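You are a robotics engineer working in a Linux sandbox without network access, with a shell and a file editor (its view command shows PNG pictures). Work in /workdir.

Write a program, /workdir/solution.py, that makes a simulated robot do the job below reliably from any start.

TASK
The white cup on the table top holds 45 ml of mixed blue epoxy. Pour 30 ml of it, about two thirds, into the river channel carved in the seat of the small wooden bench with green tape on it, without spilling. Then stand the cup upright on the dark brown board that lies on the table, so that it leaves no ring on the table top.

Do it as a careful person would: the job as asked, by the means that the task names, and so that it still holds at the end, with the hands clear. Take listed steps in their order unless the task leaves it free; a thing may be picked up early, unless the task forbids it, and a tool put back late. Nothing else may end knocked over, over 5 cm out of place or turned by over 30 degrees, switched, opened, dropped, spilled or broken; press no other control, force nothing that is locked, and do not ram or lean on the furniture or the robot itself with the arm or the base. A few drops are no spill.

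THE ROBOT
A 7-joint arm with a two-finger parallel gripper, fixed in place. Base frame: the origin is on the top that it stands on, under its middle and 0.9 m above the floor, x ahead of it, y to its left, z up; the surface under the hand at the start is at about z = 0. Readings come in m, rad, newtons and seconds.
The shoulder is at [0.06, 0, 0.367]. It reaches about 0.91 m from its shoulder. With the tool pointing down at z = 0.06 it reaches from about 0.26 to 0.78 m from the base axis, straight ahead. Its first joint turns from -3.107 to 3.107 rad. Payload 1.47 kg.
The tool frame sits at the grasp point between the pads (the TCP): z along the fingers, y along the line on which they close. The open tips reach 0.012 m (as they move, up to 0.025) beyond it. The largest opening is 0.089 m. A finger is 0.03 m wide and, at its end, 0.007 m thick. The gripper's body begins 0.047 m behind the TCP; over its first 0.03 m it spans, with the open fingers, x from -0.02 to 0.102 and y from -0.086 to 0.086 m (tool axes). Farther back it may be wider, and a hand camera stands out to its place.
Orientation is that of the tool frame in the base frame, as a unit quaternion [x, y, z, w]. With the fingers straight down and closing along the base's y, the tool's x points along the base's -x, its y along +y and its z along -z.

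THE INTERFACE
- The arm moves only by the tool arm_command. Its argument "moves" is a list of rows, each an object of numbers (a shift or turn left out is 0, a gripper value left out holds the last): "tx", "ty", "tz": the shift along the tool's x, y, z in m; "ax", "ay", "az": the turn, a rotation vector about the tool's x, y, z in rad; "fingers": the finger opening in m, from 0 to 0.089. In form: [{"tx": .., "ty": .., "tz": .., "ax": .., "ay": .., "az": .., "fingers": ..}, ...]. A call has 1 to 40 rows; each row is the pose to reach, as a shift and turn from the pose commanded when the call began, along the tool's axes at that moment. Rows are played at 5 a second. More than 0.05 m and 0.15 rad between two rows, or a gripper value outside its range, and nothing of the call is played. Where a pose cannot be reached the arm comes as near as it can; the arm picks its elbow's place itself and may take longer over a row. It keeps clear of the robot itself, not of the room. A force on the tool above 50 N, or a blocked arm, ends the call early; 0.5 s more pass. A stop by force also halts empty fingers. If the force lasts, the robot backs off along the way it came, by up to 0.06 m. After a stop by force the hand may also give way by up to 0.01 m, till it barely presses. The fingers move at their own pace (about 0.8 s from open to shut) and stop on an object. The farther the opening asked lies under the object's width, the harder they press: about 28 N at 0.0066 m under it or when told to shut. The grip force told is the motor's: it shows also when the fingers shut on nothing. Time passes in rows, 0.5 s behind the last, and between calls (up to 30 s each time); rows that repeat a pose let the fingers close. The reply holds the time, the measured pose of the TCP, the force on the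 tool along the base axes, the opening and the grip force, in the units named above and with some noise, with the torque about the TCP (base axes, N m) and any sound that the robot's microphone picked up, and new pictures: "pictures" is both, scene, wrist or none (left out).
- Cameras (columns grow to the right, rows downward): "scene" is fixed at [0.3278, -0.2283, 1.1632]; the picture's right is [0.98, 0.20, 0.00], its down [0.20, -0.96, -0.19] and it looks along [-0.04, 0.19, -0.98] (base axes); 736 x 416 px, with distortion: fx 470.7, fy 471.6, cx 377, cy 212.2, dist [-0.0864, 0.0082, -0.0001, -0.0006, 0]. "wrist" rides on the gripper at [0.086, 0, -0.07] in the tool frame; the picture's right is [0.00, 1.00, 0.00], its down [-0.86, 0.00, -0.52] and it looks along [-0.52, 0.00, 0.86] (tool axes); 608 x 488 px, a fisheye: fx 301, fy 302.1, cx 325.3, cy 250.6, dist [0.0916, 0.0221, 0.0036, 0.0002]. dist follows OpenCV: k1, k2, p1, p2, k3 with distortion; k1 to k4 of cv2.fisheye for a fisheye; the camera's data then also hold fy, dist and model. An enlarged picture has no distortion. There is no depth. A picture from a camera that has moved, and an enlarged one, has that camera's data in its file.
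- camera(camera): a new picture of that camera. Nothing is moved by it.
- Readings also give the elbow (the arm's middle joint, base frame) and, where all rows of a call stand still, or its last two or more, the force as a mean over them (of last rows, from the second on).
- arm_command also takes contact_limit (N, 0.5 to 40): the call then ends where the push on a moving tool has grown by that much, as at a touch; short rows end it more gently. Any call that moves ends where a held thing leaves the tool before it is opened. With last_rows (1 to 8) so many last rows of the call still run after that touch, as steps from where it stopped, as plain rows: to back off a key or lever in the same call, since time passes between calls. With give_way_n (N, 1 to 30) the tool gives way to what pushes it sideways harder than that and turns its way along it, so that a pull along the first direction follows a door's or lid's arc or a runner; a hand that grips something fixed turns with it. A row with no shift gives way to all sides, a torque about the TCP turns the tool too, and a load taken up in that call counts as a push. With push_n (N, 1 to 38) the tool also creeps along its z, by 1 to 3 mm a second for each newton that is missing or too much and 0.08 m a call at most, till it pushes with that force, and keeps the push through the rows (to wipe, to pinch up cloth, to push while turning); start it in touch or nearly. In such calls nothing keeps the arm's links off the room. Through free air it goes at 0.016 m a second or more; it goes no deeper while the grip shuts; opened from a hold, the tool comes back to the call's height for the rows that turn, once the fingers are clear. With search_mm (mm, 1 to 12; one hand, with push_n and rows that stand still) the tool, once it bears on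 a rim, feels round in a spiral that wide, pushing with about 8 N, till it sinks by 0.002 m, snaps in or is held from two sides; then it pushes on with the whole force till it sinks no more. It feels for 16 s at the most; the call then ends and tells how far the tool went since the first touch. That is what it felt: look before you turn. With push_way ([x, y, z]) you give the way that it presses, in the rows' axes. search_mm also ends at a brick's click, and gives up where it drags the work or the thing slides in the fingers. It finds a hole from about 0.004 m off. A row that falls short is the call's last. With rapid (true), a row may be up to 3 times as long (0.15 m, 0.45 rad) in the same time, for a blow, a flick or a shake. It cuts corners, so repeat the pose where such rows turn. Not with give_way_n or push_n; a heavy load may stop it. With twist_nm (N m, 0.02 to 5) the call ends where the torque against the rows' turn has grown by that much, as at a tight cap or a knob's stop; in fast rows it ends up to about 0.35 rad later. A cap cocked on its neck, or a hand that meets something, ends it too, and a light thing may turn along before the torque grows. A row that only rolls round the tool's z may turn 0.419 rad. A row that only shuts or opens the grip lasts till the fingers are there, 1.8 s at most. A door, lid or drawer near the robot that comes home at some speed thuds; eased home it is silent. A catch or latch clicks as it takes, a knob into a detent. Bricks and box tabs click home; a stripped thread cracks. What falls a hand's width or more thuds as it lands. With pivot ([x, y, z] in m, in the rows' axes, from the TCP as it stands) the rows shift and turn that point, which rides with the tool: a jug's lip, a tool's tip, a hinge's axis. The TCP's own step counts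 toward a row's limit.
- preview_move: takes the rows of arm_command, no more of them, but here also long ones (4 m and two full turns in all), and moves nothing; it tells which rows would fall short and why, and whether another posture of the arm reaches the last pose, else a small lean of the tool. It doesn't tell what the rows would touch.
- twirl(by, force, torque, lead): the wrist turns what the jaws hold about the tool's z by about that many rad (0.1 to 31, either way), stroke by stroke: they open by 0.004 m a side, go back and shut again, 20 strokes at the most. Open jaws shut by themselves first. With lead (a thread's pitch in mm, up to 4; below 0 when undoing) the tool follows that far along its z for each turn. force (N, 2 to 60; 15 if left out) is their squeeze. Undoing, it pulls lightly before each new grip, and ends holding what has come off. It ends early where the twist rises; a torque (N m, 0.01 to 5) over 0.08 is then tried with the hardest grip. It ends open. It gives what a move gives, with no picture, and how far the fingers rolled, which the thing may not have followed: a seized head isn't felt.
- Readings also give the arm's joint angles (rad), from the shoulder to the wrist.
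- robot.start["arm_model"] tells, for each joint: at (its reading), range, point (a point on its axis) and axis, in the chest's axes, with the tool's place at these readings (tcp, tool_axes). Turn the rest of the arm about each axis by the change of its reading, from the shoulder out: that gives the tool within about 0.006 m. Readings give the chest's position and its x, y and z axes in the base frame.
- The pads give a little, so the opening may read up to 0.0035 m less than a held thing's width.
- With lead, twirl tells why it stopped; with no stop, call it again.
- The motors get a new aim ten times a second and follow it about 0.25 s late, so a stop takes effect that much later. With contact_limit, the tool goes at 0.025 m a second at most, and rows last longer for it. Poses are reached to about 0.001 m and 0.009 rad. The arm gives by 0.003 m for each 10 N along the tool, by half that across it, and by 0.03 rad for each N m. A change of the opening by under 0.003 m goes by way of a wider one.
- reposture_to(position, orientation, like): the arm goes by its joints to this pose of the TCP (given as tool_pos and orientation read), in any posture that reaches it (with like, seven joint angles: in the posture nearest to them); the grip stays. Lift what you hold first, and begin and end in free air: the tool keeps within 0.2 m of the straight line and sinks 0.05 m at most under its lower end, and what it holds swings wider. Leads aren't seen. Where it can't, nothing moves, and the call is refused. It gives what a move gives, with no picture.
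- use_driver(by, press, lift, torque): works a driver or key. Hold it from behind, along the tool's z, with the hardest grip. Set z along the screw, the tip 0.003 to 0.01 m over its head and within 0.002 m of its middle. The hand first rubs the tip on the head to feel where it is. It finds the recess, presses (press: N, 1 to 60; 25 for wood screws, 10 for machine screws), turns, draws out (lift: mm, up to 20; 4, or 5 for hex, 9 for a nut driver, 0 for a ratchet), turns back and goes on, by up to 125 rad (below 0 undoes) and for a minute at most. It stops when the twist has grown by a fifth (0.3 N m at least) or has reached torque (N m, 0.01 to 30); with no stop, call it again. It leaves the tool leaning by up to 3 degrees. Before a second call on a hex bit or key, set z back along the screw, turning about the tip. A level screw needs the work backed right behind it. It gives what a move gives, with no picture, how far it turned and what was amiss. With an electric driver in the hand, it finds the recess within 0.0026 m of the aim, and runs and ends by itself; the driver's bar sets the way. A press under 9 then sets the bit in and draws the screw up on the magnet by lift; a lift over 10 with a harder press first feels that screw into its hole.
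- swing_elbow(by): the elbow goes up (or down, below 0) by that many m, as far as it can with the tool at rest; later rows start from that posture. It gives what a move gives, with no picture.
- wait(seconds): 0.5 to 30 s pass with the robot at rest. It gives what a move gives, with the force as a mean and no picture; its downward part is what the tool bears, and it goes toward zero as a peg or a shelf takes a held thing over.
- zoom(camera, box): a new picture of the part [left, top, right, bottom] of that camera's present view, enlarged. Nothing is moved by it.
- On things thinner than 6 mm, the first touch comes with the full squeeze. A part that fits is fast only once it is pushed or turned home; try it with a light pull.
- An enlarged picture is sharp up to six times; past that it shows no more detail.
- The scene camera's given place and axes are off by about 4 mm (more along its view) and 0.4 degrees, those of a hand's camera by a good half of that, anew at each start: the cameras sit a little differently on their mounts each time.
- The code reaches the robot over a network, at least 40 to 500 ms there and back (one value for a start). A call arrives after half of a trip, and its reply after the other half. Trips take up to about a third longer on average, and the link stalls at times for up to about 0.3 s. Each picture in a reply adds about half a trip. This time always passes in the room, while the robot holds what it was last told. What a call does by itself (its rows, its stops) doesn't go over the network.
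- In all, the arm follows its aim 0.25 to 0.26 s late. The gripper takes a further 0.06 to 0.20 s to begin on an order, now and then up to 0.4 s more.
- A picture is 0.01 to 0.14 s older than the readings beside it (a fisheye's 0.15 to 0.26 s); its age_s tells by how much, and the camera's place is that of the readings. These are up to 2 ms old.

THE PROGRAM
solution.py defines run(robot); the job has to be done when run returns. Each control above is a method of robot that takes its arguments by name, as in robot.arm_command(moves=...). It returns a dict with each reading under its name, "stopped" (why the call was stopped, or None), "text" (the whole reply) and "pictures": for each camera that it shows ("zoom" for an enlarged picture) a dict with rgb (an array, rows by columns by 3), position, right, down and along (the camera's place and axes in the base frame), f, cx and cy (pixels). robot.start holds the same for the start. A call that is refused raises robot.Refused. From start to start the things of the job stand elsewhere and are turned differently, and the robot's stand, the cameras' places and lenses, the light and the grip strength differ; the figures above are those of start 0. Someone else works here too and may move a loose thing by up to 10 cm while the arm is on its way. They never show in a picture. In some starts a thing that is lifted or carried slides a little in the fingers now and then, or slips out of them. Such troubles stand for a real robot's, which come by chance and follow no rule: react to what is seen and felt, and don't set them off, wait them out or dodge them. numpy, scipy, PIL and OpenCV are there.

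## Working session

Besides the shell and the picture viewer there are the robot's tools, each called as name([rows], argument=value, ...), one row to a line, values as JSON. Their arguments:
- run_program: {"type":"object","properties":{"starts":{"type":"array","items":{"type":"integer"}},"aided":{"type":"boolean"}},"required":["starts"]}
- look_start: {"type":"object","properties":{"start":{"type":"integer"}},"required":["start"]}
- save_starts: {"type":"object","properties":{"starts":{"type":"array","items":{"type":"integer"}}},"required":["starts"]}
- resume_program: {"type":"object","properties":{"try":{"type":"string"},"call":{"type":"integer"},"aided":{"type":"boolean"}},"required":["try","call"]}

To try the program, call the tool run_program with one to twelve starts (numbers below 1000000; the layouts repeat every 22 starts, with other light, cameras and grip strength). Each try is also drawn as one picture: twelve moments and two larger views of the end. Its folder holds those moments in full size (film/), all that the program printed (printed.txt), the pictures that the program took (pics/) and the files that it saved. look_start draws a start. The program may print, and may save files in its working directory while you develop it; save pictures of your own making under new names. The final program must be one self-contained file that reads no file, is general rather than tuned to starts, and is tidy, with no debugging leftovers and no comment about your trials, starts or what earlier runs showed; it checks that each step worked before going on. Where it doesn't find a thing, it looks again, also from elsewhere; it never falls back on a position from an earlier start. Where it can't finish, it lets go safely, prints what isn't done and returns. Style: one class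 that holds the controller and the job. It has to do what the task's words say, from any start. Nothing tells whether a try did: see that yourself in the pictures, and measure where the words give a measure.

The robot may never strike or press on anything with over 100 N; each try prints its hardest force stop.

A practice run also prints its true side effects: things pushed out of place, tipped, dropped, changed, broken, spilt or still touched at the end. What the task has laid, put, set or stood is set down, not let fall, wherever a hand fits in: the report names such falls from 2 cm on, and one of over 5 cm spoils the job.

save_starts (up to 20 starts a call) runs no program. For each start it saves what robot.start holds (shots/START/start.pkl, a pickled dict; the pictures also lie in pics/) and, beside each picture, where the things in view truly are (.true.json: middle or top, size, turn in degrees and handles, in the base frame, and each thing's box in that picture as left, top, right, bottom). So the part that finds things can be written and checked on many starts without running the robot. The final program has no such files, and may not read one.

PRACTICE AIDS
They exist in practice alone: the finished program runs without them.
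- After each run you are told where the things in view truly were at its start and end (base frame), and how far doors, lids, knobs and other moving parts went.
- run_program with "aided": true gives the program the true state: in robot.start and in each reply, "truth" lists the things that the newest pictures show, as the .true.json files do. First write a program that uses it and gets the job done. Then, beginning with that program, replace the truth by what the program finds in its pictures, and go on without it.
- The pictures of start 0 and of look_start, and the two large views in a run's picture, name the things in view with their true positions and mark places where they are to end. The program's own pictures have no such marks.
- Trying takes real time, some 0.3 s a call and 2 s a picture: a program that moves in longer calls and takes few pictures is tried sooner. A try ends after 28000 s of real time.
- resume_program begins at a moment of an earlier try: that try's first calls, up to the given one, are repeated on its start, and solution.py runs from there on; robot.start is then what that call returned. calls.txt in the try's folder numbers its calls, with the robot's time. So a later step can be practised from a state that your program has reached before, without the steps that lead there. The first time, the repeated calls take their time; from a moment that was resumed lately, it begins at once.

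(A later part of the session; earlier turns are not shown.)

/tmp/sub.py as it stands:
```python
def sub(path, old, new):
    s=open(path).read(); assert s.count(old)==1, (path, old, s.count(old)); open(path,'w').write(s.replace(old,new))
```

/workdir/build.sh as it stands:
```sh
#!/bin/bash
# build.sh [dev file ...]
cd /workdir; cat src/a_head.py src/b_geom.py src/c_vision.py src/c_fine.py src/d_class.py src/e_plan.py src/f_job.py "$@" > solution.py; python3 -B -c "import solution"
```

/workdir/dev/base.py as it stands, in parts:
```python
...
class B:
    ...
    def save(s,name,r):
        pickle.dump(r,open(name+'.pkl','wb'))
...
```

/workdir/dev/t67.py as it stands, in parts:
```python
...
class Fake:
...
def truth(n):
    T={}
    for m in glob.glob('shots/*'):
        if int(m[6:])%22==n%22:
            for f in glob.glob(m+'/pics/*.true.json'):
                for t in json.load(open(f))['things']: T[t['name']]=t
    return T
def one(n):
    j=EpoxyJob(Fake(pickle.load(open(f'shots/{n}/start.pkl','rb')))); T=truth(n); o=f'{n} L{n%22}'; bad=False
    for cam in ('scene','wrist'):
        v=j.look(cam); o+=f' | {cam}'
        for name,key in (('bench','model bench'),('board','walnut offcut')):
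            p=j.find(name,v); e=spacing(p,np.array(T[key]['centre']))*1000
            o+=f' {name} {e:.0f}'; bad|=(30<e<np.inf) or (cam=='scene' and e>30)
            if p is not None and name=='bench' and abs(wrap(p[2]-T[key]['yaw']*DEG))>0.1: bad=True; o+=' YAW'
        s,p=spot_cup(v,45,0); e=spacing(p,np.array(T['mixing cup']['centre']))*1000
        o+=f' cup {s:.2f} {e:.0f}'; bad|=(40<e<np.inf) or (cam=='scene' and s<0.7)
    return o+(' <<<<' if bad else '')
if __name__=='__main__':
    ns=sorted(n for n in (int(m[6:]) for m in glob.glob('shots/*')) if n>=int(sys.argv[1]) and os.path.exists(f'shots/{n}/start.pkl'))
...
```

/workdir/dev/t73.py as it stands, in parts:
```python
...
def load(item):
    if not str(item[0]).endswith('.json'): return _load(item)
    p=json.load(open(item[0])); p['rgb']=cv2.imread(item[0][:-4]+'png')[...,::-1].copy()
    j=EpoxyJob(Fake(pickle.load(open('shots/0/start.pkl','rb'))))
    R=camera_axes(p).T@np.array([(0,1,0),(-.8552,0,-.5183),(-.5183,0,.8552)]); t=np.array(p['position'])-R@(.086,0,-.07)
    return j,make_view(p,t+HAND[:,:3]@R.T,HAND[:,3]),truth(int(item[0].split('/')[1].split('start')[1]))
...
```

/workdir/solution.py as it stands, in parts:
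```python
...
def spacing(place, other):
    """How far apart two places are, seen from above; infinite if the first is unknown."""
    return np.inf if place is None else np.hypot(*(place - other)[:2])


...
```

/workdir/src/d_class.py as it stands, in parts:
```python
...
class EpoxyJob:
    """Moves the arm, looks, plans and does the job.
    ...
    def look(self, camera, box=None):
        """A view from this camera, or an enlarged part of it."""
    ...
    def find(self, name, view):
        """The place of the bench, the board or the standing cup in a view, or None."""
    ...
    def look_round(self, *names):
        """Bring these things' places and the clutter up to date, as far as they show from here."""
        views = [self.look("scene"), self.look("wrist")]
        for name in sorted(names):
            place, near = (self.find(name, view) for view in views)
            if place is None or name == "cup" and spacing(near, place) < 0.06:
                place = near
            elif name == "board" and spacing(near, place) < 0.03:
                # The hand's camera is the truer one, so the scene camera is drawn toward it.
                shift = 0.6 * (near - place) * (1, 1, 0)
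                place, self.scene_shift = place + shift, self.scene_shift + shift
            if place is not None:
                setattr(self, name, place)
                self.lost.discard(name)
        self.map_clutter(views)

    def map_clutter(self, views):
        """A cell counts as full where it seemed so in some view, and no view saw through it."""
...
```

run_program(starts=[139,1017,1045,1034,1006,1015,1031,1049,1051,1057,1013,1007])

```text
start 139: the program ran to its end; ended at 168 s after 79 calls; force stops 0; side effects: none; picture: runs/054_start139/film.png
truly, at the start (base frame, m): mixing cup middle [0.305, 0.255, 0.047], turned -136.0 degrees; model bench middle [0.456, 0.117, 0.1], turned -149.0 degrees; walnut offcut middle [0.269, 0.591, 0.01], turned -176.0 degrees
truly, at the end (base frame, m): mixing cup middle [0.277, 0.551, 0.066], turned -87.0 degrees; model bench middle [0.456, 0.117, 0.1], turned -149.0 degrees; walnut offcut middle [0.269, 0.591, 0.01], turned -176.0 degrees
truly, parts that move: rasp disc turns from 0 (shut) to 360 (open) degrees: 0 at the start, 0 to 0 on the way, 0 at the end; cam clamp lever turns from 0 (shut) to 90 (open) degrees: 0 at the start, 0 to 0 on the way, 0 at the end; grinder switch slides from 0 (shut) to 12 (open) mm: 0 at the start, 0 to 0 on the way, 0 at the end; tape tail turns from -8 (shut) to 120 (open) degrees: 0 at the start, 0 to 0 on the way, 0 at the end
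Poured about 29 ml into the channel.
The cup stands on the board.

start 1017: the program ran to its end; ended at 121 s after 62 calls; force stops 0; side effects: none; picture: runs/054_start1017/film.png
truly, at the start (base frame, m): mixing cup middle [0.596, -0.327, 0.047], turned -164.0 degrees; model bench middle [0.696, 0.106, 0.1], turned 91.0 degrees; walnut offcut middle [0.804, -0.279, 0.01], turned 19.0 degrees; rasp disc middle [0.233, -0.057, 0.101], turned to 0.0 degrees (shut 0.0, open 360.0); cam clamp lever middle [0.222, -0.226, 0.016], turned to 0.0 degrees (shut 0.0, open 90.0)
truly, at the end (base frame, m): mixing cup middle [0.804, -0.279, 0.066], turned 167.0 degrees; model bench middle [0.696, 0.106, 0.1], turned 91.0 degrees; walnut offcut middle [0.804, -0.279, 0.01], turned 19.0 degrees; short tape strip middle [0.762, -0.007, 0.183], turned 91.0 degrees
truly, parts that move: rasp disc turns from 0 (shut) to 360 (open) degrees: 0 at the start, 0 to 0 on the way, 0 at the end; cam clamp lever turns from 0 (shut) to 90 (open) degrees: 0 at the start, 0 to 0 on the way, 0 at the end
Poured about 29 ml into the channel.
The cup stands on the board.

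start 1045: the program ran to its end; ended at 152 s after 75 calls; force stops 0; side effects: none; picture: runs/054_start1045/film.png
truly, at the start (base frame, m): mixing cup middle [0.735, -0.355, 0.047], turned -3.0 degrees; model bench middle [0.567, -0.076, 0.1], turned -153.0 degrees; walnut offcut middle [0.543, -0.502, 0.01], turned 98.0 degrees; long tape strip middle [0.481, -0.055, 0.178], turned -153.0 degrees
truly, at the end (base frame, m): mixing cup middle [0.512, -0.504, 0.066], turned 9.0 degrees; model bench middle [0.567, -0.076, 0.1], turned -153.0 degrees; walnut offcut middle [0.543, -0.502, 0.01], turned 98.0 degrees
truly, parts that move: rasp disc turns from 0 (shut) to 360 (open) degrees: 0 at the start, 0 to 0 on the way, 0 at the end; cam clamp lever turns from 0 (shut) to 90 (open) degrees: 0 at the start, 0 to 0 on the way, 0 at the end
Poured about 29 ml into the channel.
The cup stands on the board.

start 1034: the program ran to its end; ended at 132 s after 63 calls; force stops 0; side effects: none; picture: runs/054_start1034/film.png
truly, at the start (base frame, m): mixing cup middle [0.636, 0.121, 0.047], turned 14.0 degrees; model bench middle [0.336, -0.207, 0.1], turned 95.0 degrees; walnut offcut middle [0.325, 0.252, 0.01], turned 3.0 degrees; long tape strip middle [0.385, -0.142, 0.178], turned 95.0 degrees
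truly, at the end (base frame, m): mixing cup middle [0.328, 0.17, 0.066], turned -58.0 degrees; model bench middle [0.336, -0.207, 0.1], turned 95.0 degrees; walnut offcut middle [0.325, 0.252, 0.01], turned 3.0 degrees; long tape strip middle [0.385, -0.142, 0.178], turned 95.0 degrees
truly, parts that move: cam clamp lever turns from 0 (shut) to 90 (open) degrees: 0 at the start, 0 to 0 on the way, 0 at the end; rasp disc turns from 0 (shut) to 360 (open) degrees: 0 at the start, 0 to 0 on the way, 0 at the end; grinder switch slides from 0 (shut) to 12 (open) mm: 0 at the start, 0 to 0 on the way, 0 at the end
Poured about 29 ml into the channel.
The cup stands on the board.

start 1006: the program ran to its end; ended at 123 s after 62 calls; force stops 0; side effects: none; picture: runs/054_start1006/film.png
truly, at the start (base frame, m): mixing cup middle [0.239, 0.287, 0.047], turned -141.0 degrees; model bench middle [0.49, 0.183, 0.1], turned 129.0 degrees; walnut offcut middle [0.266, 0.615, 0.01], turned 90.0 degrees; long tape strip middle [0.501, 0.27, 0.178], turned 129.0 degrees
truly, at the end (base frame, m): mixing cup middle [0.231, 0.604, 0.066], turned -78.0 degrees; model bench middle [0.49, 0.183, 0.1], turned 129.0 degrees; walnut offcut middle [0.266, 0.615, 0.01], turned 90.0 degrees
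truly, parts that move: cam clamp lever turns from 0 (shut) to 90 (open) degrees: 0 at the start, 0 to 0 on the way, 0 at the end; rasp disc turns from 0 (shut) to 360 (open) degrees: 0 at the start, 0 to 0 on the way, 0 at the end; grinder switch slides from 0 (shut) to 12 (open) mm: 0 at the start, 0 to 0 on the way, 0 at the end; tape tail turns from -8 (shut) to 120 (open) degrees: 0 at the start, 0 to 0 on the way, 0 at the end
Poured about 30 ml into the channel.
The cup stands on the board.

start 1015: the program ran to its end; ended at 125 s after 62 calls; force stops 0; side effects: none; picture: runs/054_start1015/film.png
truly, at the start (base frame, m): mixing cup middle [0.284, 0.103, 0.047], turned 27.0 degrees; model bench middle [0.49, -0.147, 0.1], turned 83.0 degrees; walnut offcut middle [0.592, 0.207, 0.01], turned -50.0 degrees; long tape strip middle [0.561, -0.095, 0.178], turned 83.0 degrees
truly, at the end (base frame, m): mixing cup middle [0.587, 0.201, 0.066], turned 92.0 degrees; model bench middle [0.49, -0.147, 0.1], turned 83.0 degrees; walnut offcut middle [0.592, 0.207, 0.01], turned -50.0 degrees; long tape strip middle [0.561, -0.095, 0.178], turned 83.0 degrees
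truly, parts that move: rasp disc turns from 0 (shut) to 360 (open) degrees: 0 at the start, 0 to 0 on the way, 0 at the end; grinder switch slides from 0 (shut) to 12 (open) mm: 0 at the start, 0 to 0 on the way, 0 at the end; cam clamp lever turns from 0 (shut) to 90 (open) degrees: 0 at the start, 0 to 0 on the way, 0 at the end
Poured about 30 ml into the channel.
The cup stands on the board.

start 1031: the program ran to its end; ended at 135 s after 62 calls; force stops 0; side effects: none; picture: runs/054_start1031/film.png
truly, at the start (base frame, m): mixing cup middle [0.493, 0.012, 0.047], turned 49.0 degrees; model bench middle [0.225, -0.301, 0.1], turned 150.0 degrees; walnut offcut middle [0.346, 0.069, 0.01], turned -168.0 degrees; short tape strip middle [0.359, -0.303, 0.183], turned 150.0 degrees; long tape strip middle [0.202, -0.209, 0.178], turned 150.0 degrees
truly, at the end (base frame, m): mixing cup middle [0.347, 0.067, 0.066], turned -13.0 degrees; model bench middle [0.225, -0.301, 0.1], turned 150.0 degrees; walnut offcut middle [0.346, 0.069, 0.01], turned -168.0 degrees; long tape strip middle [0.202, -0.209, 0.178], turned 150.0 degrees; short tape strip middle [0.359, -0.303, 0.183], turned 150.0 degrees
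truly, parts that move: rasp disc turns from 0 (shut) to 360 (open) degrees: 0 at the start, 0 to 0 on the way, 0 at the end; cam clamp lever turns from 0 (shut) to 90 (open) degrees: 0 at the start, 0 to 0 on the way, 0 at the end
Poured about 30 ml into the channel.
The cup stands on the board.

start 1049: the program ran to its end; ended at 124 s after 64 calls; force stops 0; side effects: none; picture: runs/054_start1049/film.png
truly, at the start (base frame, m): mixing cup middle [0.473, -0.227, 0.047], turned 47.0 degrees; model bench middle [0.879, -0.205, 0.1], turned -108.0 degrees; walnut offcut middle [0.659, -0.563, 0.01], turned 116.0 degrees
truly, at the end (base frame, m): mixing cup middle [0.659, -0.567, 0.066], turned -42.0 degrees; model bench middle [0.879, -0.205, 0.1], turned -108.0 degrees; walnut offcut middle [0.659, -0.563, 0.01], turned 116.0 degrees; long tape strip middle [0.792, -0.244, 0.178], turned -108.0 degrees
truly, parts that move: rasp disc turns from 0 (shut) to 360 (open) degrees: 0 at the start, 0 to 0 on the way, 0 at the end; cam clamp lever turns from 0 (shut) to 90 (open) degrees: 0 at the start, 0 to 0 on the way, 0 at the end; grinder switch slides from 0 (shut) to 12 (open) mm: 0 at the start, 0 to 0 on the way, 0 at the end; clamp drawer slides from 0 (shut) to 380 (open) mm: 0 at the start, 0 to 0 on the way, 0 at the end; tape tail turns from -8 (shut) to 120 (open) degrees: 0 at the start, 0 to 0 on the way, 0 at the end
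Poured about 28 ml into the channel.
The cup stands on the board.

start 1051: the program ran to its end; ended at 136 s after 62 calls; force stops 0; side effects: none; picture: runs/054_start1051/film.png
truly, at the start (base frame, m): mixing cup middle [0.368, 0.287, 0.047], turned 11.0 degrees; model bench middle [0.507, 0.042, 0.1], turned -42.0 degrees; walnut offcut middle [0.214, 0.409, 0.01], turned 149.0 degrees; short tape strip middle [0.378, 0.068, 0.183], turned -42.0 degrees; long tape strip middle [0.515, -0.039, 0.178], turned -42.0 degrees
truly, at the end (base frame, m): mixing cup middle [0.249, 0.461, 0.066], turned 12.0 degrees; model bench middle [0.507, 0.042, 0.1], turned -42.0 degrees; walnut offcut middle [0.214, 0.409, 0.01], turned 149.0 degrees
truly, parts that move: rasp disc turns from 0 (shut) to 360 (open) degrees: 0 at the start, 0 to 0 on the way, 0 at the end; cam clamp lever turns from 0 (shut) to 90 (open) degrees: 0 at the start, 0 to 0 on the way, 0 at the end; grinder switch slides from 0 (shut) to 12 (open) mm: 0 at the start, 0 to 0 on the way, 0 at the end; tape tail turns from -8 (shut) to 120 (open) degrees: 0 at the start, 0 to 0 on the way, 0 at the end
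Poured about 31 ml into the channel.
The cup stands on the board.

start 1057: the program ran to its end; ended at 156 s after 63 calls; force stops 0; side effects: none; picture: runs/054_start1057/film.png
truly, at the start (base frame, m): mixing cup middle [0.355, 0.043, 0.047], turned 173.0 degrees; model bench middle [0.414, -0.194, 0.1], turned -140.0 degrees; walnut offcut middle [0.558, 0.223, 0.01], turned -174.0 degrees; short tape strip middle [0.46, -0.066, 0.183], turned -140.0 degrees; long tape strip middle [0.322, -0.19, 0.178], turned -140.0 degrees
truly, at the end (base frame, m): mixing cup middle [0.559, 0.22, 0.066], turned -120.0 degrees; model bench middle [0.414, -0.194, 0.1], turned -140.0 degrees; walnut offcut middle [0.558, 0.223, 0.01], turned -174.0 degrees; short tape strip middle [0.46, -0.066, 0.183], turned -140.0 degrees
truly, parts that move: clamp drawer slides from 0 (shut) to 380 (open) mm: 0 at the start, 0 to 0 on the way, 0 at the end; cam clamp lever turns from 0 (shut) to 90 (open) degrees: 0 at the start, 0 to 0 on the way, 0 at the end; rasp disc turns from 0 (shut) to 360 (open) degrees: 0 at the start, 0 to 0 on the way, 0 at the end
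Poured about 30 ml into the channel.
The cup stands on the board.

start 1013: the program ran to its end; ended at 136 s after 63 calls; force stops 0; side effects: none; picture: runs/054_start1013/film.png
truly, at the start (base frame, m): mixing cup middle [0.355, 0.043, 0.047], turned 173.0 degrees; model bench middle [0.414, -0.194, 0.1], turned -140.0 degrees; walnut offcut middle [0.558, 0.223, 0.01], turned -174.0 degrees; short tape strip middle [0.46, -0.066, 0.183], turned -140.0 degrees; long tape strip middle [0.322, -0.19, 0.178], turned -140.0 degrees
truly, at the end (base frame, m): mixing cup middle [0.557, 0.222, 0.066], turned -120.0 degrees; model bench middle [0.414, -0.194, 0.1], turned -140.0 degrees; walnut offcut middle [0.558, 0.223, 0.01], turned -174.0 degrees; short tape strip middle [0.46, -0.066, 0.183], turned -140.0 degrees
truly, parts that move: cam clamp lever turns from 0 (shut) to 90 (open) degrees: 0 at the start, 0 to 0 on the way, 0 at the end; rasp disc turns from 0 (shut) to 360 (open) degrees: 0 at the start, 0 to 0 on the way, 0 at the end
Poured about 30 ml into the channel.
The cup stands on the board.

start 1007: the program ran to its end; ended at 150 s after 62 calls; force stops 0; side effects: none; picture: runs/054_start1007/film.png
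truly, at the start (base frame, m): mixing cup middle [0.368, 0.287, 0.047], turned 11.0 degrees; model bench middle [0.507, 0.042, 0.1], turned -42.0 degrees; walnut offcut middle [0.214, 0.409, 0.01], turned 149.0 degrees; short tape strip middle [0.378, 0.068, 0.183], turned -42.0 degrees; long tape strip middle [0.515, -0.039, 0.178], turned -42.0 degrees
truly, at the end (base frame, m): mixing cup middle [0.245, 0.467, 0.066], turned 73.0 degrees; model bench middle [0.507, 0.042, 0.1], turned -42.0 degrees; walnut offcut middle [0.214, 0.409, 0.01], turned 149.0 degrees
truly, parts that move: rasp disc turns from 0 (shut) to 360 (open) degrees: 0 at the start, 0 to 0 on the way, 0 at the end; cam clamp lever turns from 0 (shut) to 90 (open) degrees: 0 at the start, 0 to 0 on the way, 0 at the end; tape tail turns from -8 (shut) to 120 (open) degrees: 0 at the start, 0 to 0 on the way, 0 at the end
Poured about 29 ml into the channel.
The cup stands on the board.
```

View /workdir/runs/054_start139/film.png

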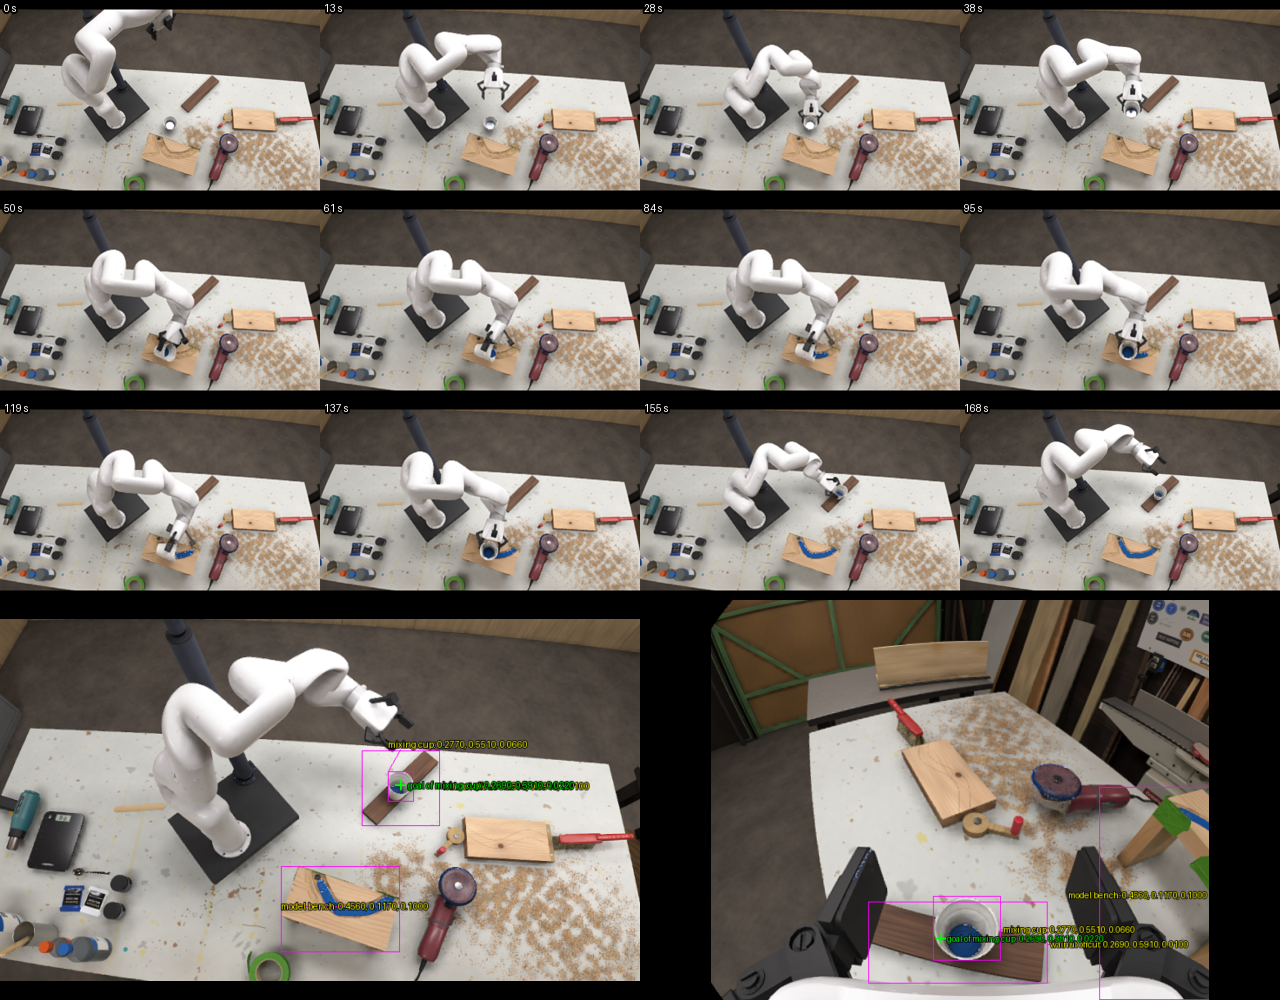

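View /workdir/runs/054_start1006/film.png

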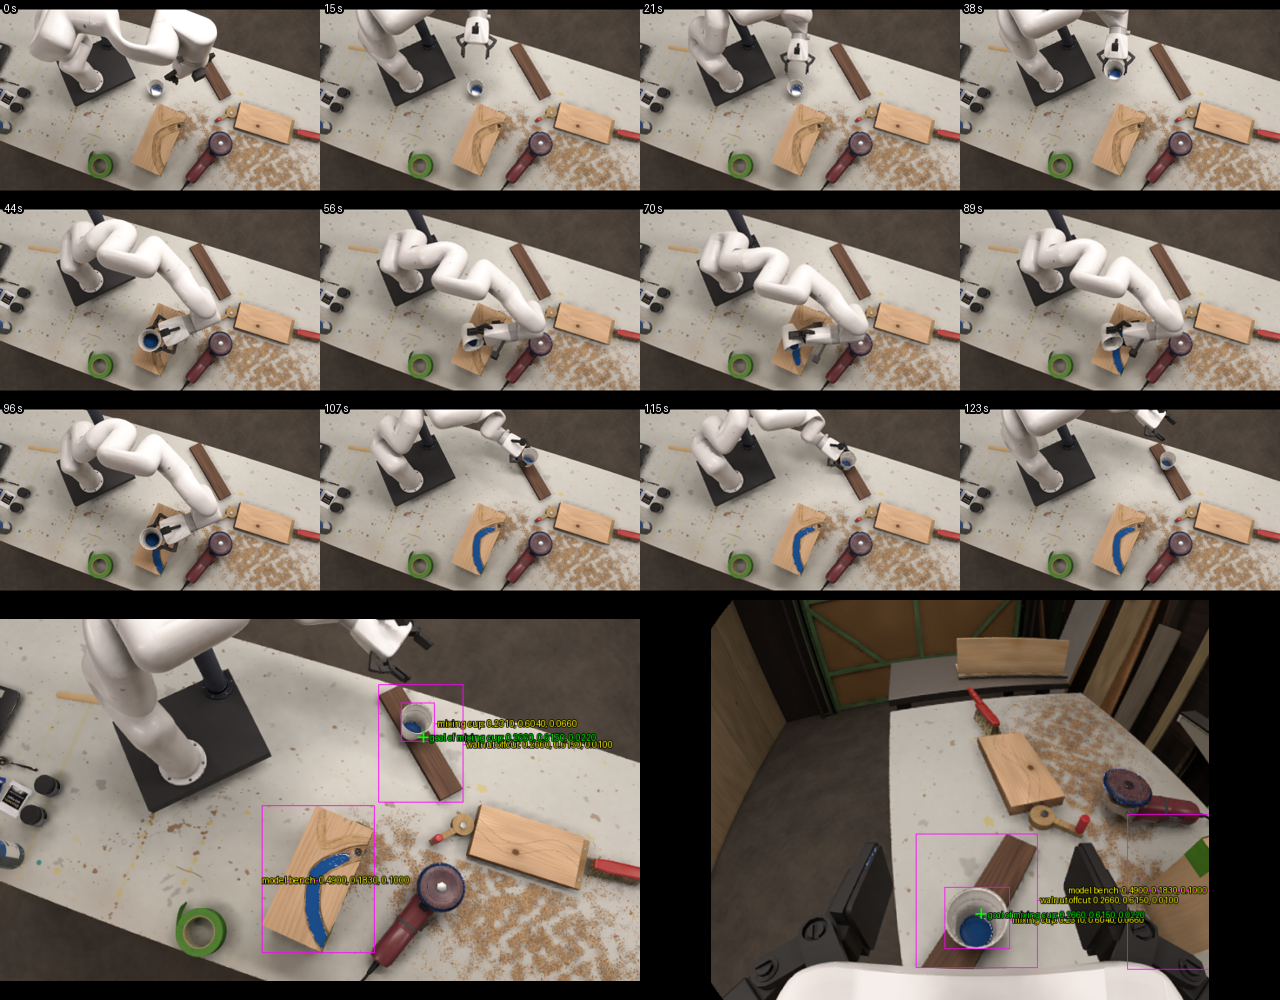

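```bash
cd /workdir; cp solution.py /tmp/plain_054.py; ls runs/054_start139/film; cut -d' ' -f2,4 runs/054_start139/calls.txt | tr '\n' ';'; echo; cut -d' ' -f2,4 runs/054_start1006/calls.txt | tr '\n' ';'; ls runs/054_start1006/pics/*.png | tail -12
```

```text
00_0s.png
01_13s.png
02_28s.png
03_38s.png
04_50s.png
05_61s.png
06_84s.png
07_95s.png
08_119s.png
09_137s.png
10_155s.png
11_168s.png
0.1 camera;0.3 camera;12.7 reposture_to;12.8 camera;13.0 camera;19.3 arm_command;19.4 camera;19.7 zoom;27.6 arm_command;27.8 camera;29.4 arm_command;31.4 arm_command;32.5 wait;34.6 arm_command;37.4 arm_command;37.5 camera;37.8 camera;38.0 camera;43.6 arm_command;43.7 camera;43.9 camera;46.2 camera;49.6 arm_command;49.7 camera;50.2 camera;52.9 arm_command;54.0 wait;54.1 camera;61.2 arm_command;68.0 arm_command;69.7 wait;69.8 camera;74.9 arm_command;83.5 wait;83.6 camera;86.9 arm_command;89.0 wait;92.8 arm_command;95.4 wait;95.5 camera;95.9 zoom;96.3 camera;99.8 arm_command;99.9 camera;103.4 arm_command;104.5 wait;104.6 camera;112.1 arm_command;113.7 wait;113.8 camera;119.0 arm_command;127.6 wait;127.7 camera;131.2 arm_command;133.3 wait;137.2 arm_command;139.8 wait;139.9 camera;140.2 zoom;140.6 camera;140.8 camera;146.8 arm_command;146.9 camera;147.1 camera;151.0 arm_command;151.1 camera;152.8 arm_command;152.9 camera;154.8 arm_command;157.4 arm_command;157.5 camera;159.8 arm_command;160.9 wait;163.3 arm_command;165.1 arm_command;165.2 camera;165.6 zoom;165.9 camera;168.2 arm_command;
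0.1 camera;0.2 camera;15.3 reposture_to;15.3 camera;15.4 camera;20.6 arm_command;20.6 camera;20.9 zoom;28.7 arm_command;28.8 camera;30.3 arm_command;32.1 arm_command;33.1 wait;35.1 arm_command;37.8 arm_command;37.9 camera;38.1 camera;38.2 camera;44.4 arm_command;44.5 camera;44.6 camera;46.8 camera;50.2 arm_command;50.3 camera;55.9 arm_command;56.9 wait;57.0 camera;64.1 arm_command;70.5 arm_command;72.0 wait;72.1 camera;75.3 arm_command;83.9 wait;83.9 camera;87.1 arm_command;89.1 wait;92.9 arm_command;95.4 wait;95.5 camera;95.8 zoom;96.0 camera;96.1 camera;102.8 arm_command;102.8 camera;103.0 camera;106.5 arm_command;106.6 camera;106.9 camera;108.3 arm_command;108.3 camera;108.7 camera;110.3 arm_command;113.1 arm_command;113.2 camera;115.3 arm_command;116.4 wait;118.7 arm_command;120.5 arm_command;120.5 camera;120.8 zoom;121.0 camera;123.3 arm_command;runs/054_start1006/pics/053_scene.png
runs/054_start1006/pics/054_wrist.png
runs/054_start1006/pics/057_scene.png
runs/054_start1006/pics/058_wrist.png
runs/054_start1006/pics/060_wrist.png
runs/054_start1006/pics/061_scene.png
runs/054_start1006/pics/063_wrist.png
runs/054_start1006/pics/064_scene.png
runs/054_start1006/pics/067_wrist.png
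runs/054_start1006/pics/073_wrist.png
runs/054_start1006/pics/074_zoom.png
runs/054_start1006/pics/075_wrist.png
```

```bash
cd /workdir; ls runs/054_start139/pics/*.png | xargs -n1 basename | tr '\n' ' '; ls dev | tr '\n' ' '; python - <<'E'
import cv2,glob,numpy as np
rows=[]
for n in (139,1006):
    fs=sorted(glob.glob(f'runs/054_start{n}/pics/*wrist.png'))
    rows.append(np.hstack([cv2.resize(cv2.imread(f)[270:430,110:270],None,fx=2.5,fy=2.5,interpolation=cv2.INTER_CUBIC) for f in (fs[2],fs[3],fs[-2],fs[-1])]))
z=sorted(glob.glob('runs/054_start139/pics/*zoom.png'))
rows.append(np.hstack([cv2.resize(cv2.imread(f),(400,400)) for f in z[:4]]))
cv2.imwrite('out/finger.png',np.vstack(rows))
E
```

```text
000_scene.png 000_wrist.png 001_scene.png 002_wrist.png 005_scene.png 006_wrist.png 009_wrist.png 010_zoom.png 013_wrist.png 020_wrist.png 021_scene.png 022_wrist.png 025_scene.png 026_wrist.png 027_wrist.png 030_wrist.png 031_scene.png 034_wrist.png 040_wrist.png 045_wrist.png 052_wrist.png 053_zoom.png 054_wrist.png 056_wrist.png 060_wrist.png 064_wrist.png 069_wrist.png 075_wrist.png 076_zoom.png 077_scene.png 078_wrist.png 080_scene.png 081_wrist.png 083_wrist.png 085_wrist.png 089_wrist.png 095_wrist.png 096_zoom.png 097_wrist.png base.py cam.py exp_pour1.py h1.py kin.py lib.py mont.py p1.py p2.py p3.py p4.py snaps.py t1.py t10.py t11.py t12.py t13.py t14.py t15.py t16.py t17.py t18.py t19.py t2.py t20.py t21.py t22.py t23.py t24.py t25.py t3.py t30.py t31.py t32.py t33.py t34.py t35.py t36.py t37.py t38.py t39.py t4.py t40.py t41.py t42.py t43.py t44.py t45.py t46.py t47.py t48.py t49.py t5.py t50.py t51.py t52.py t53.py t54.py t55.py t56.py t57.py t58.py t6.py t60.py t61.py t62.py t63.py t64.py t65.py t66.py t67.py t68.py t69.py t7.py t70.py t71.py t72.py t73.py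 t74.py t75.py t8.py t9.py tile.py tp.py x1.py x10.py x11.py x12.py x13.py x14.py x15.py x16.py x17.py x2.py x3.py x4.py x5.py x6.py x7.py x8.py x9.py 
```

View /workdir/out/finger.png

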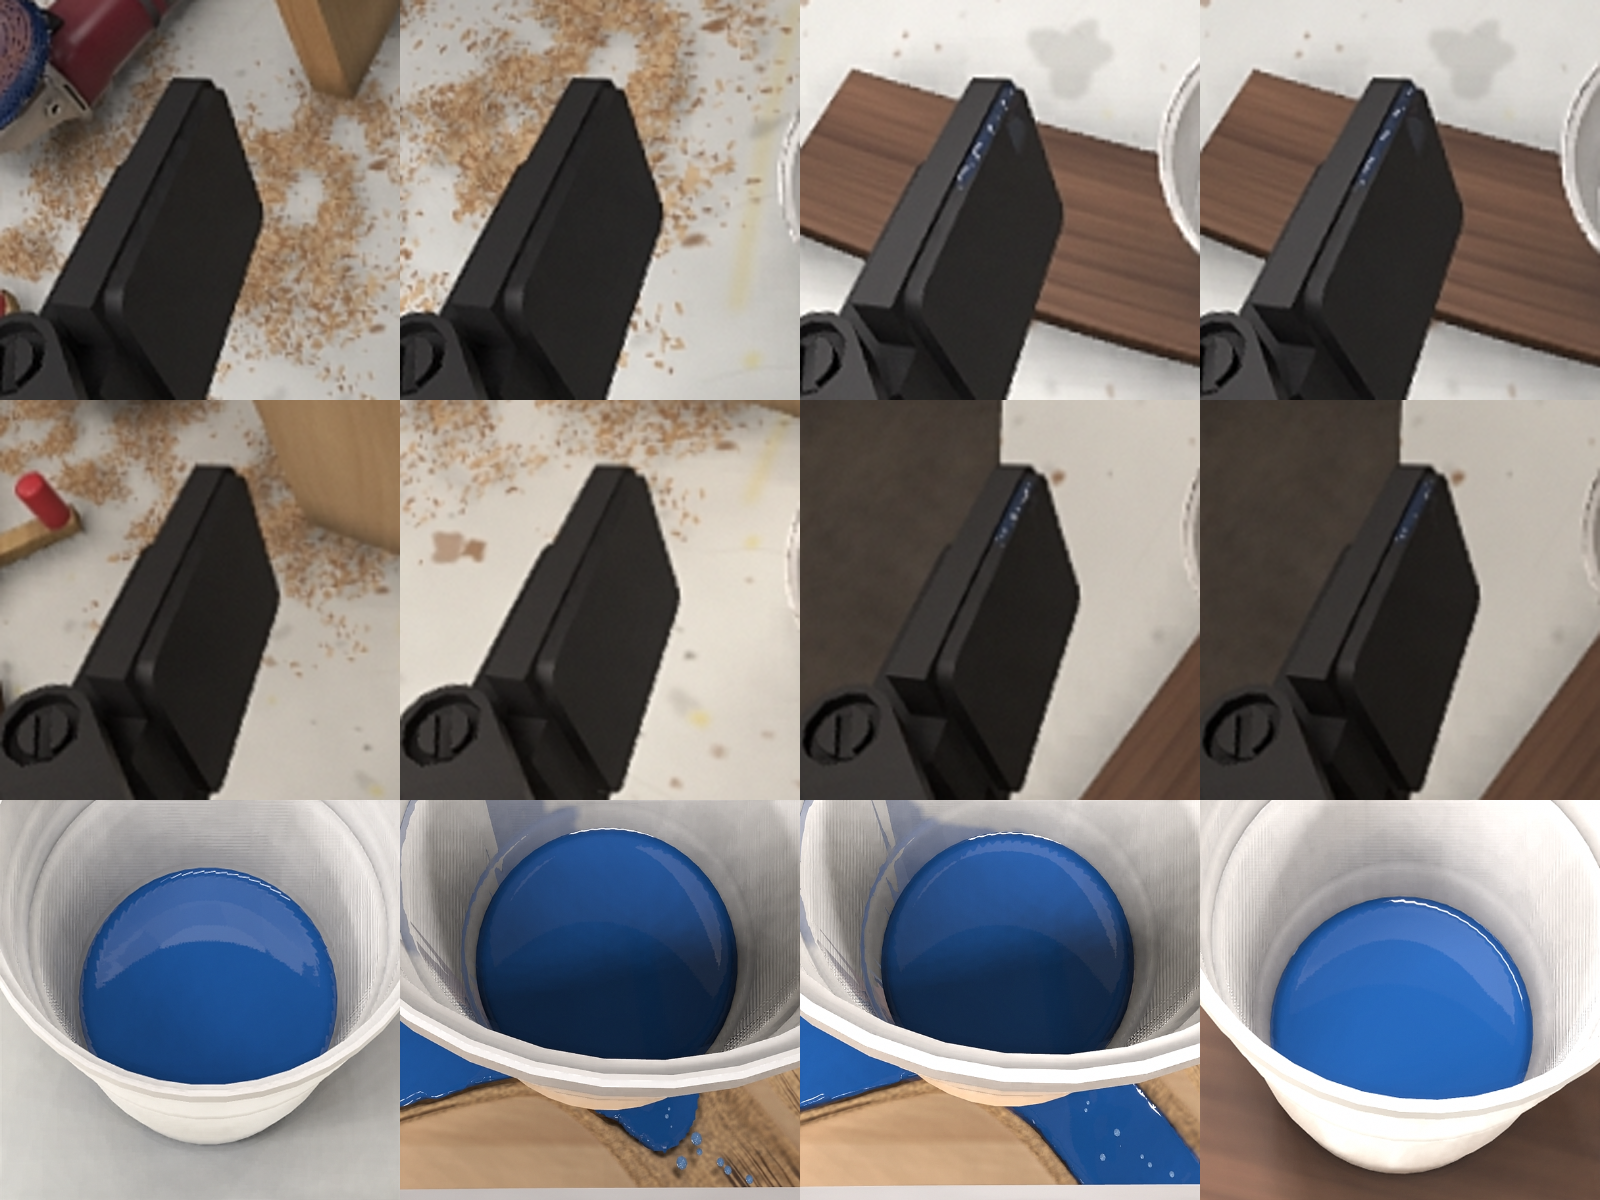

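```bash
cd /workdir; cat > dev/t76.py <<'E'
import sys; sys.path.insert(0,'dev'); sys.path.insert(0,'.')
from t67 import *
def one(n):
    j=EpoxyJob(Fake(pickle.load(open(f'shots/{n}/start.pkl','rb')))); T=truth(n); o=[]
    for cam in ('scene','wrist'):
        v=j.look(cam)
        for name,key in (('bench','model bench'),('board','walnut offcut'),('cup','mixing cup')):
            p=j.find(name,v); o.append(np.full(2,np.nan) if p is None else (p[:2]-T[key]['centre'][:2])*1000)
    return o
if __name__=='__main__':
    ns=sorted(int(m[6:]) for m in glob.glob('shots/*'))
    with Pool(2) as p: E=np.array(p.map(one,ns))
    np.save('/tmp/t76.npy',E)
    def st(name,e):
        d=np.hypot(*e.T); d=d[np.isfinite(d)]; print(name,len(d),np.percentile(d,(50,80,95,100)).round(1))
    for k,name in enumerate('sbench sboard scup wbench wboard wcup'.split()): st(name,E[:,k])
    for g in (.6,.8,1):
        st(f'board by wrist bench {g}',E[:,1]+g*(E[:,3]-E[:,0])); st(f'board by true cup {g}',E[:,1]-g*E[:,2]); st(f'bench by wrist bench {g}',E[:,0]+g*(E[:,3]-E[:,0])); st(f'bench by true cup {g}',E[:,0]-g*E[:,2])
E
export OMP_NUM_THREADS=1 OPENBLAS_NUM_THREADS=1; time python dev/t76.py
```

```text
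sbench 94 [ 5.4  8.8 13.6 15. ]
sboard 96 [ 6.3 10.1 13.7 18.8]
scup 96 [ 7.  10.2 14.6 19.3]
wbench 57 [2.1 3.7 5.6 8.5]
wboard 86 [ 2.8  4.1  6.4 11.7]
wcup 51 [2.3 4.3 6.2 6.9]
board by wrist bench 0.6 49 [ 4.2  6.3  7.8 11.7]
board by true cup 0.6 93 [3.1 5.1 6.7 9.2]
bench by wrist bench 0.6 52 [2.9 4.5 6.5 8.6]
bench by true cup 0.6 92 [3.3 4.5 6.2 9.4]
board by wrist bench 0.8 49 [ 4.1  5.3  7.4 11.3]
board by true cup 0.8 93 [2.5 4.7 6.4 7.6]
bench by wrist bench 0.8 52 [2.4 4.1 6.  6.9]
bench by true cup 0.8 92 [2.7 5.  6.8 8. ]
board by wrist bench 1 49 [ 3.5  5.6  7.  11.1]
board by true cup 1 93 [2.7 5.4 7.6 8.7]
bench by wrist bench 1 52 [2.3 3.8 5.9 8.5]
bench by true cup 1 92 [ 3.2  5.9  8.3 10.1]
real	2m13.105s
user	4m5.822s
sys	0m4.157s
```

```bash
cd /workdir; cat > /tmp/e6.py <<'E'
import sys; sys.path.insert(0,'/tmp')
from sub import sub
sub('src/d_class.py','''        views = [self.look("scene"), self.look("wrist")]
        for name in sorted(names):
            place, near = (self.find(name, view) for view in views)
''','''        scene, wrist = self.look("scene"), self.look("wrist")
        for name in sorted(names):
            place, near = self.find(name, scene), self.find(name, wrist)
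''')
sub('src/d_class.py','''            elif name == "board" and spacing(near, place) < 0.03:''','''            elif spacing(near, place) < 0.03:''')
sub('src/d_class.py','''                place, self.scene_shift = place + shift, self.scene_shift + shift
''','''                place, self.scene_shift = place + shift, self.scene_shift + shift
                scene["position"] += shift
''')
sub('src/d_class.py','''        self.map_clutter(views)''','''        self.map_clutter((scene, wrist))''')
E
python /tmp/e6.py; ./build.sh; awk 'length>100' solution.py; grep -n -A18 'def look_round' solution.py; cp solution.py /tmp/plain_055.py; python -c "import solution"
```

```text
1048:    def look_round(self, *names):
1049-        """Bring these things' places and the clutter up to date, as far as they show from here."""
1050-        scene, wrist = self.look("scene"), self.look("wrist")
1051-        for name in sorted(names):
1052-            place, near = self.find(name, scene), self.find(name, wrist)
1053-            if place is None or name == "cup" and spacing(near, place) < 0.06:
1054-                place = near
1055-            elif spacing(near, place) < 0.03:
1056-                # The hand's camera is the truer one, so the scene camera is drawn toward it.
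1057-                shift = 0.6 * (near - place) * (1, 1, 0)
1058-                place, self.scene_shift = place + shift, self.scene_shift + shift
1059-                scene["position"] += shift
1060-            if place is not None:
1061-                setattr(self, name, place)
1062-                self.lost.discard(name)
1063-        self.map_clutter((scene, wrist))
1064-
1065-    def map_clutter(self, views):
1066-        """A cell counts as full where it seemed so in some view, and no view saw through it."""
```

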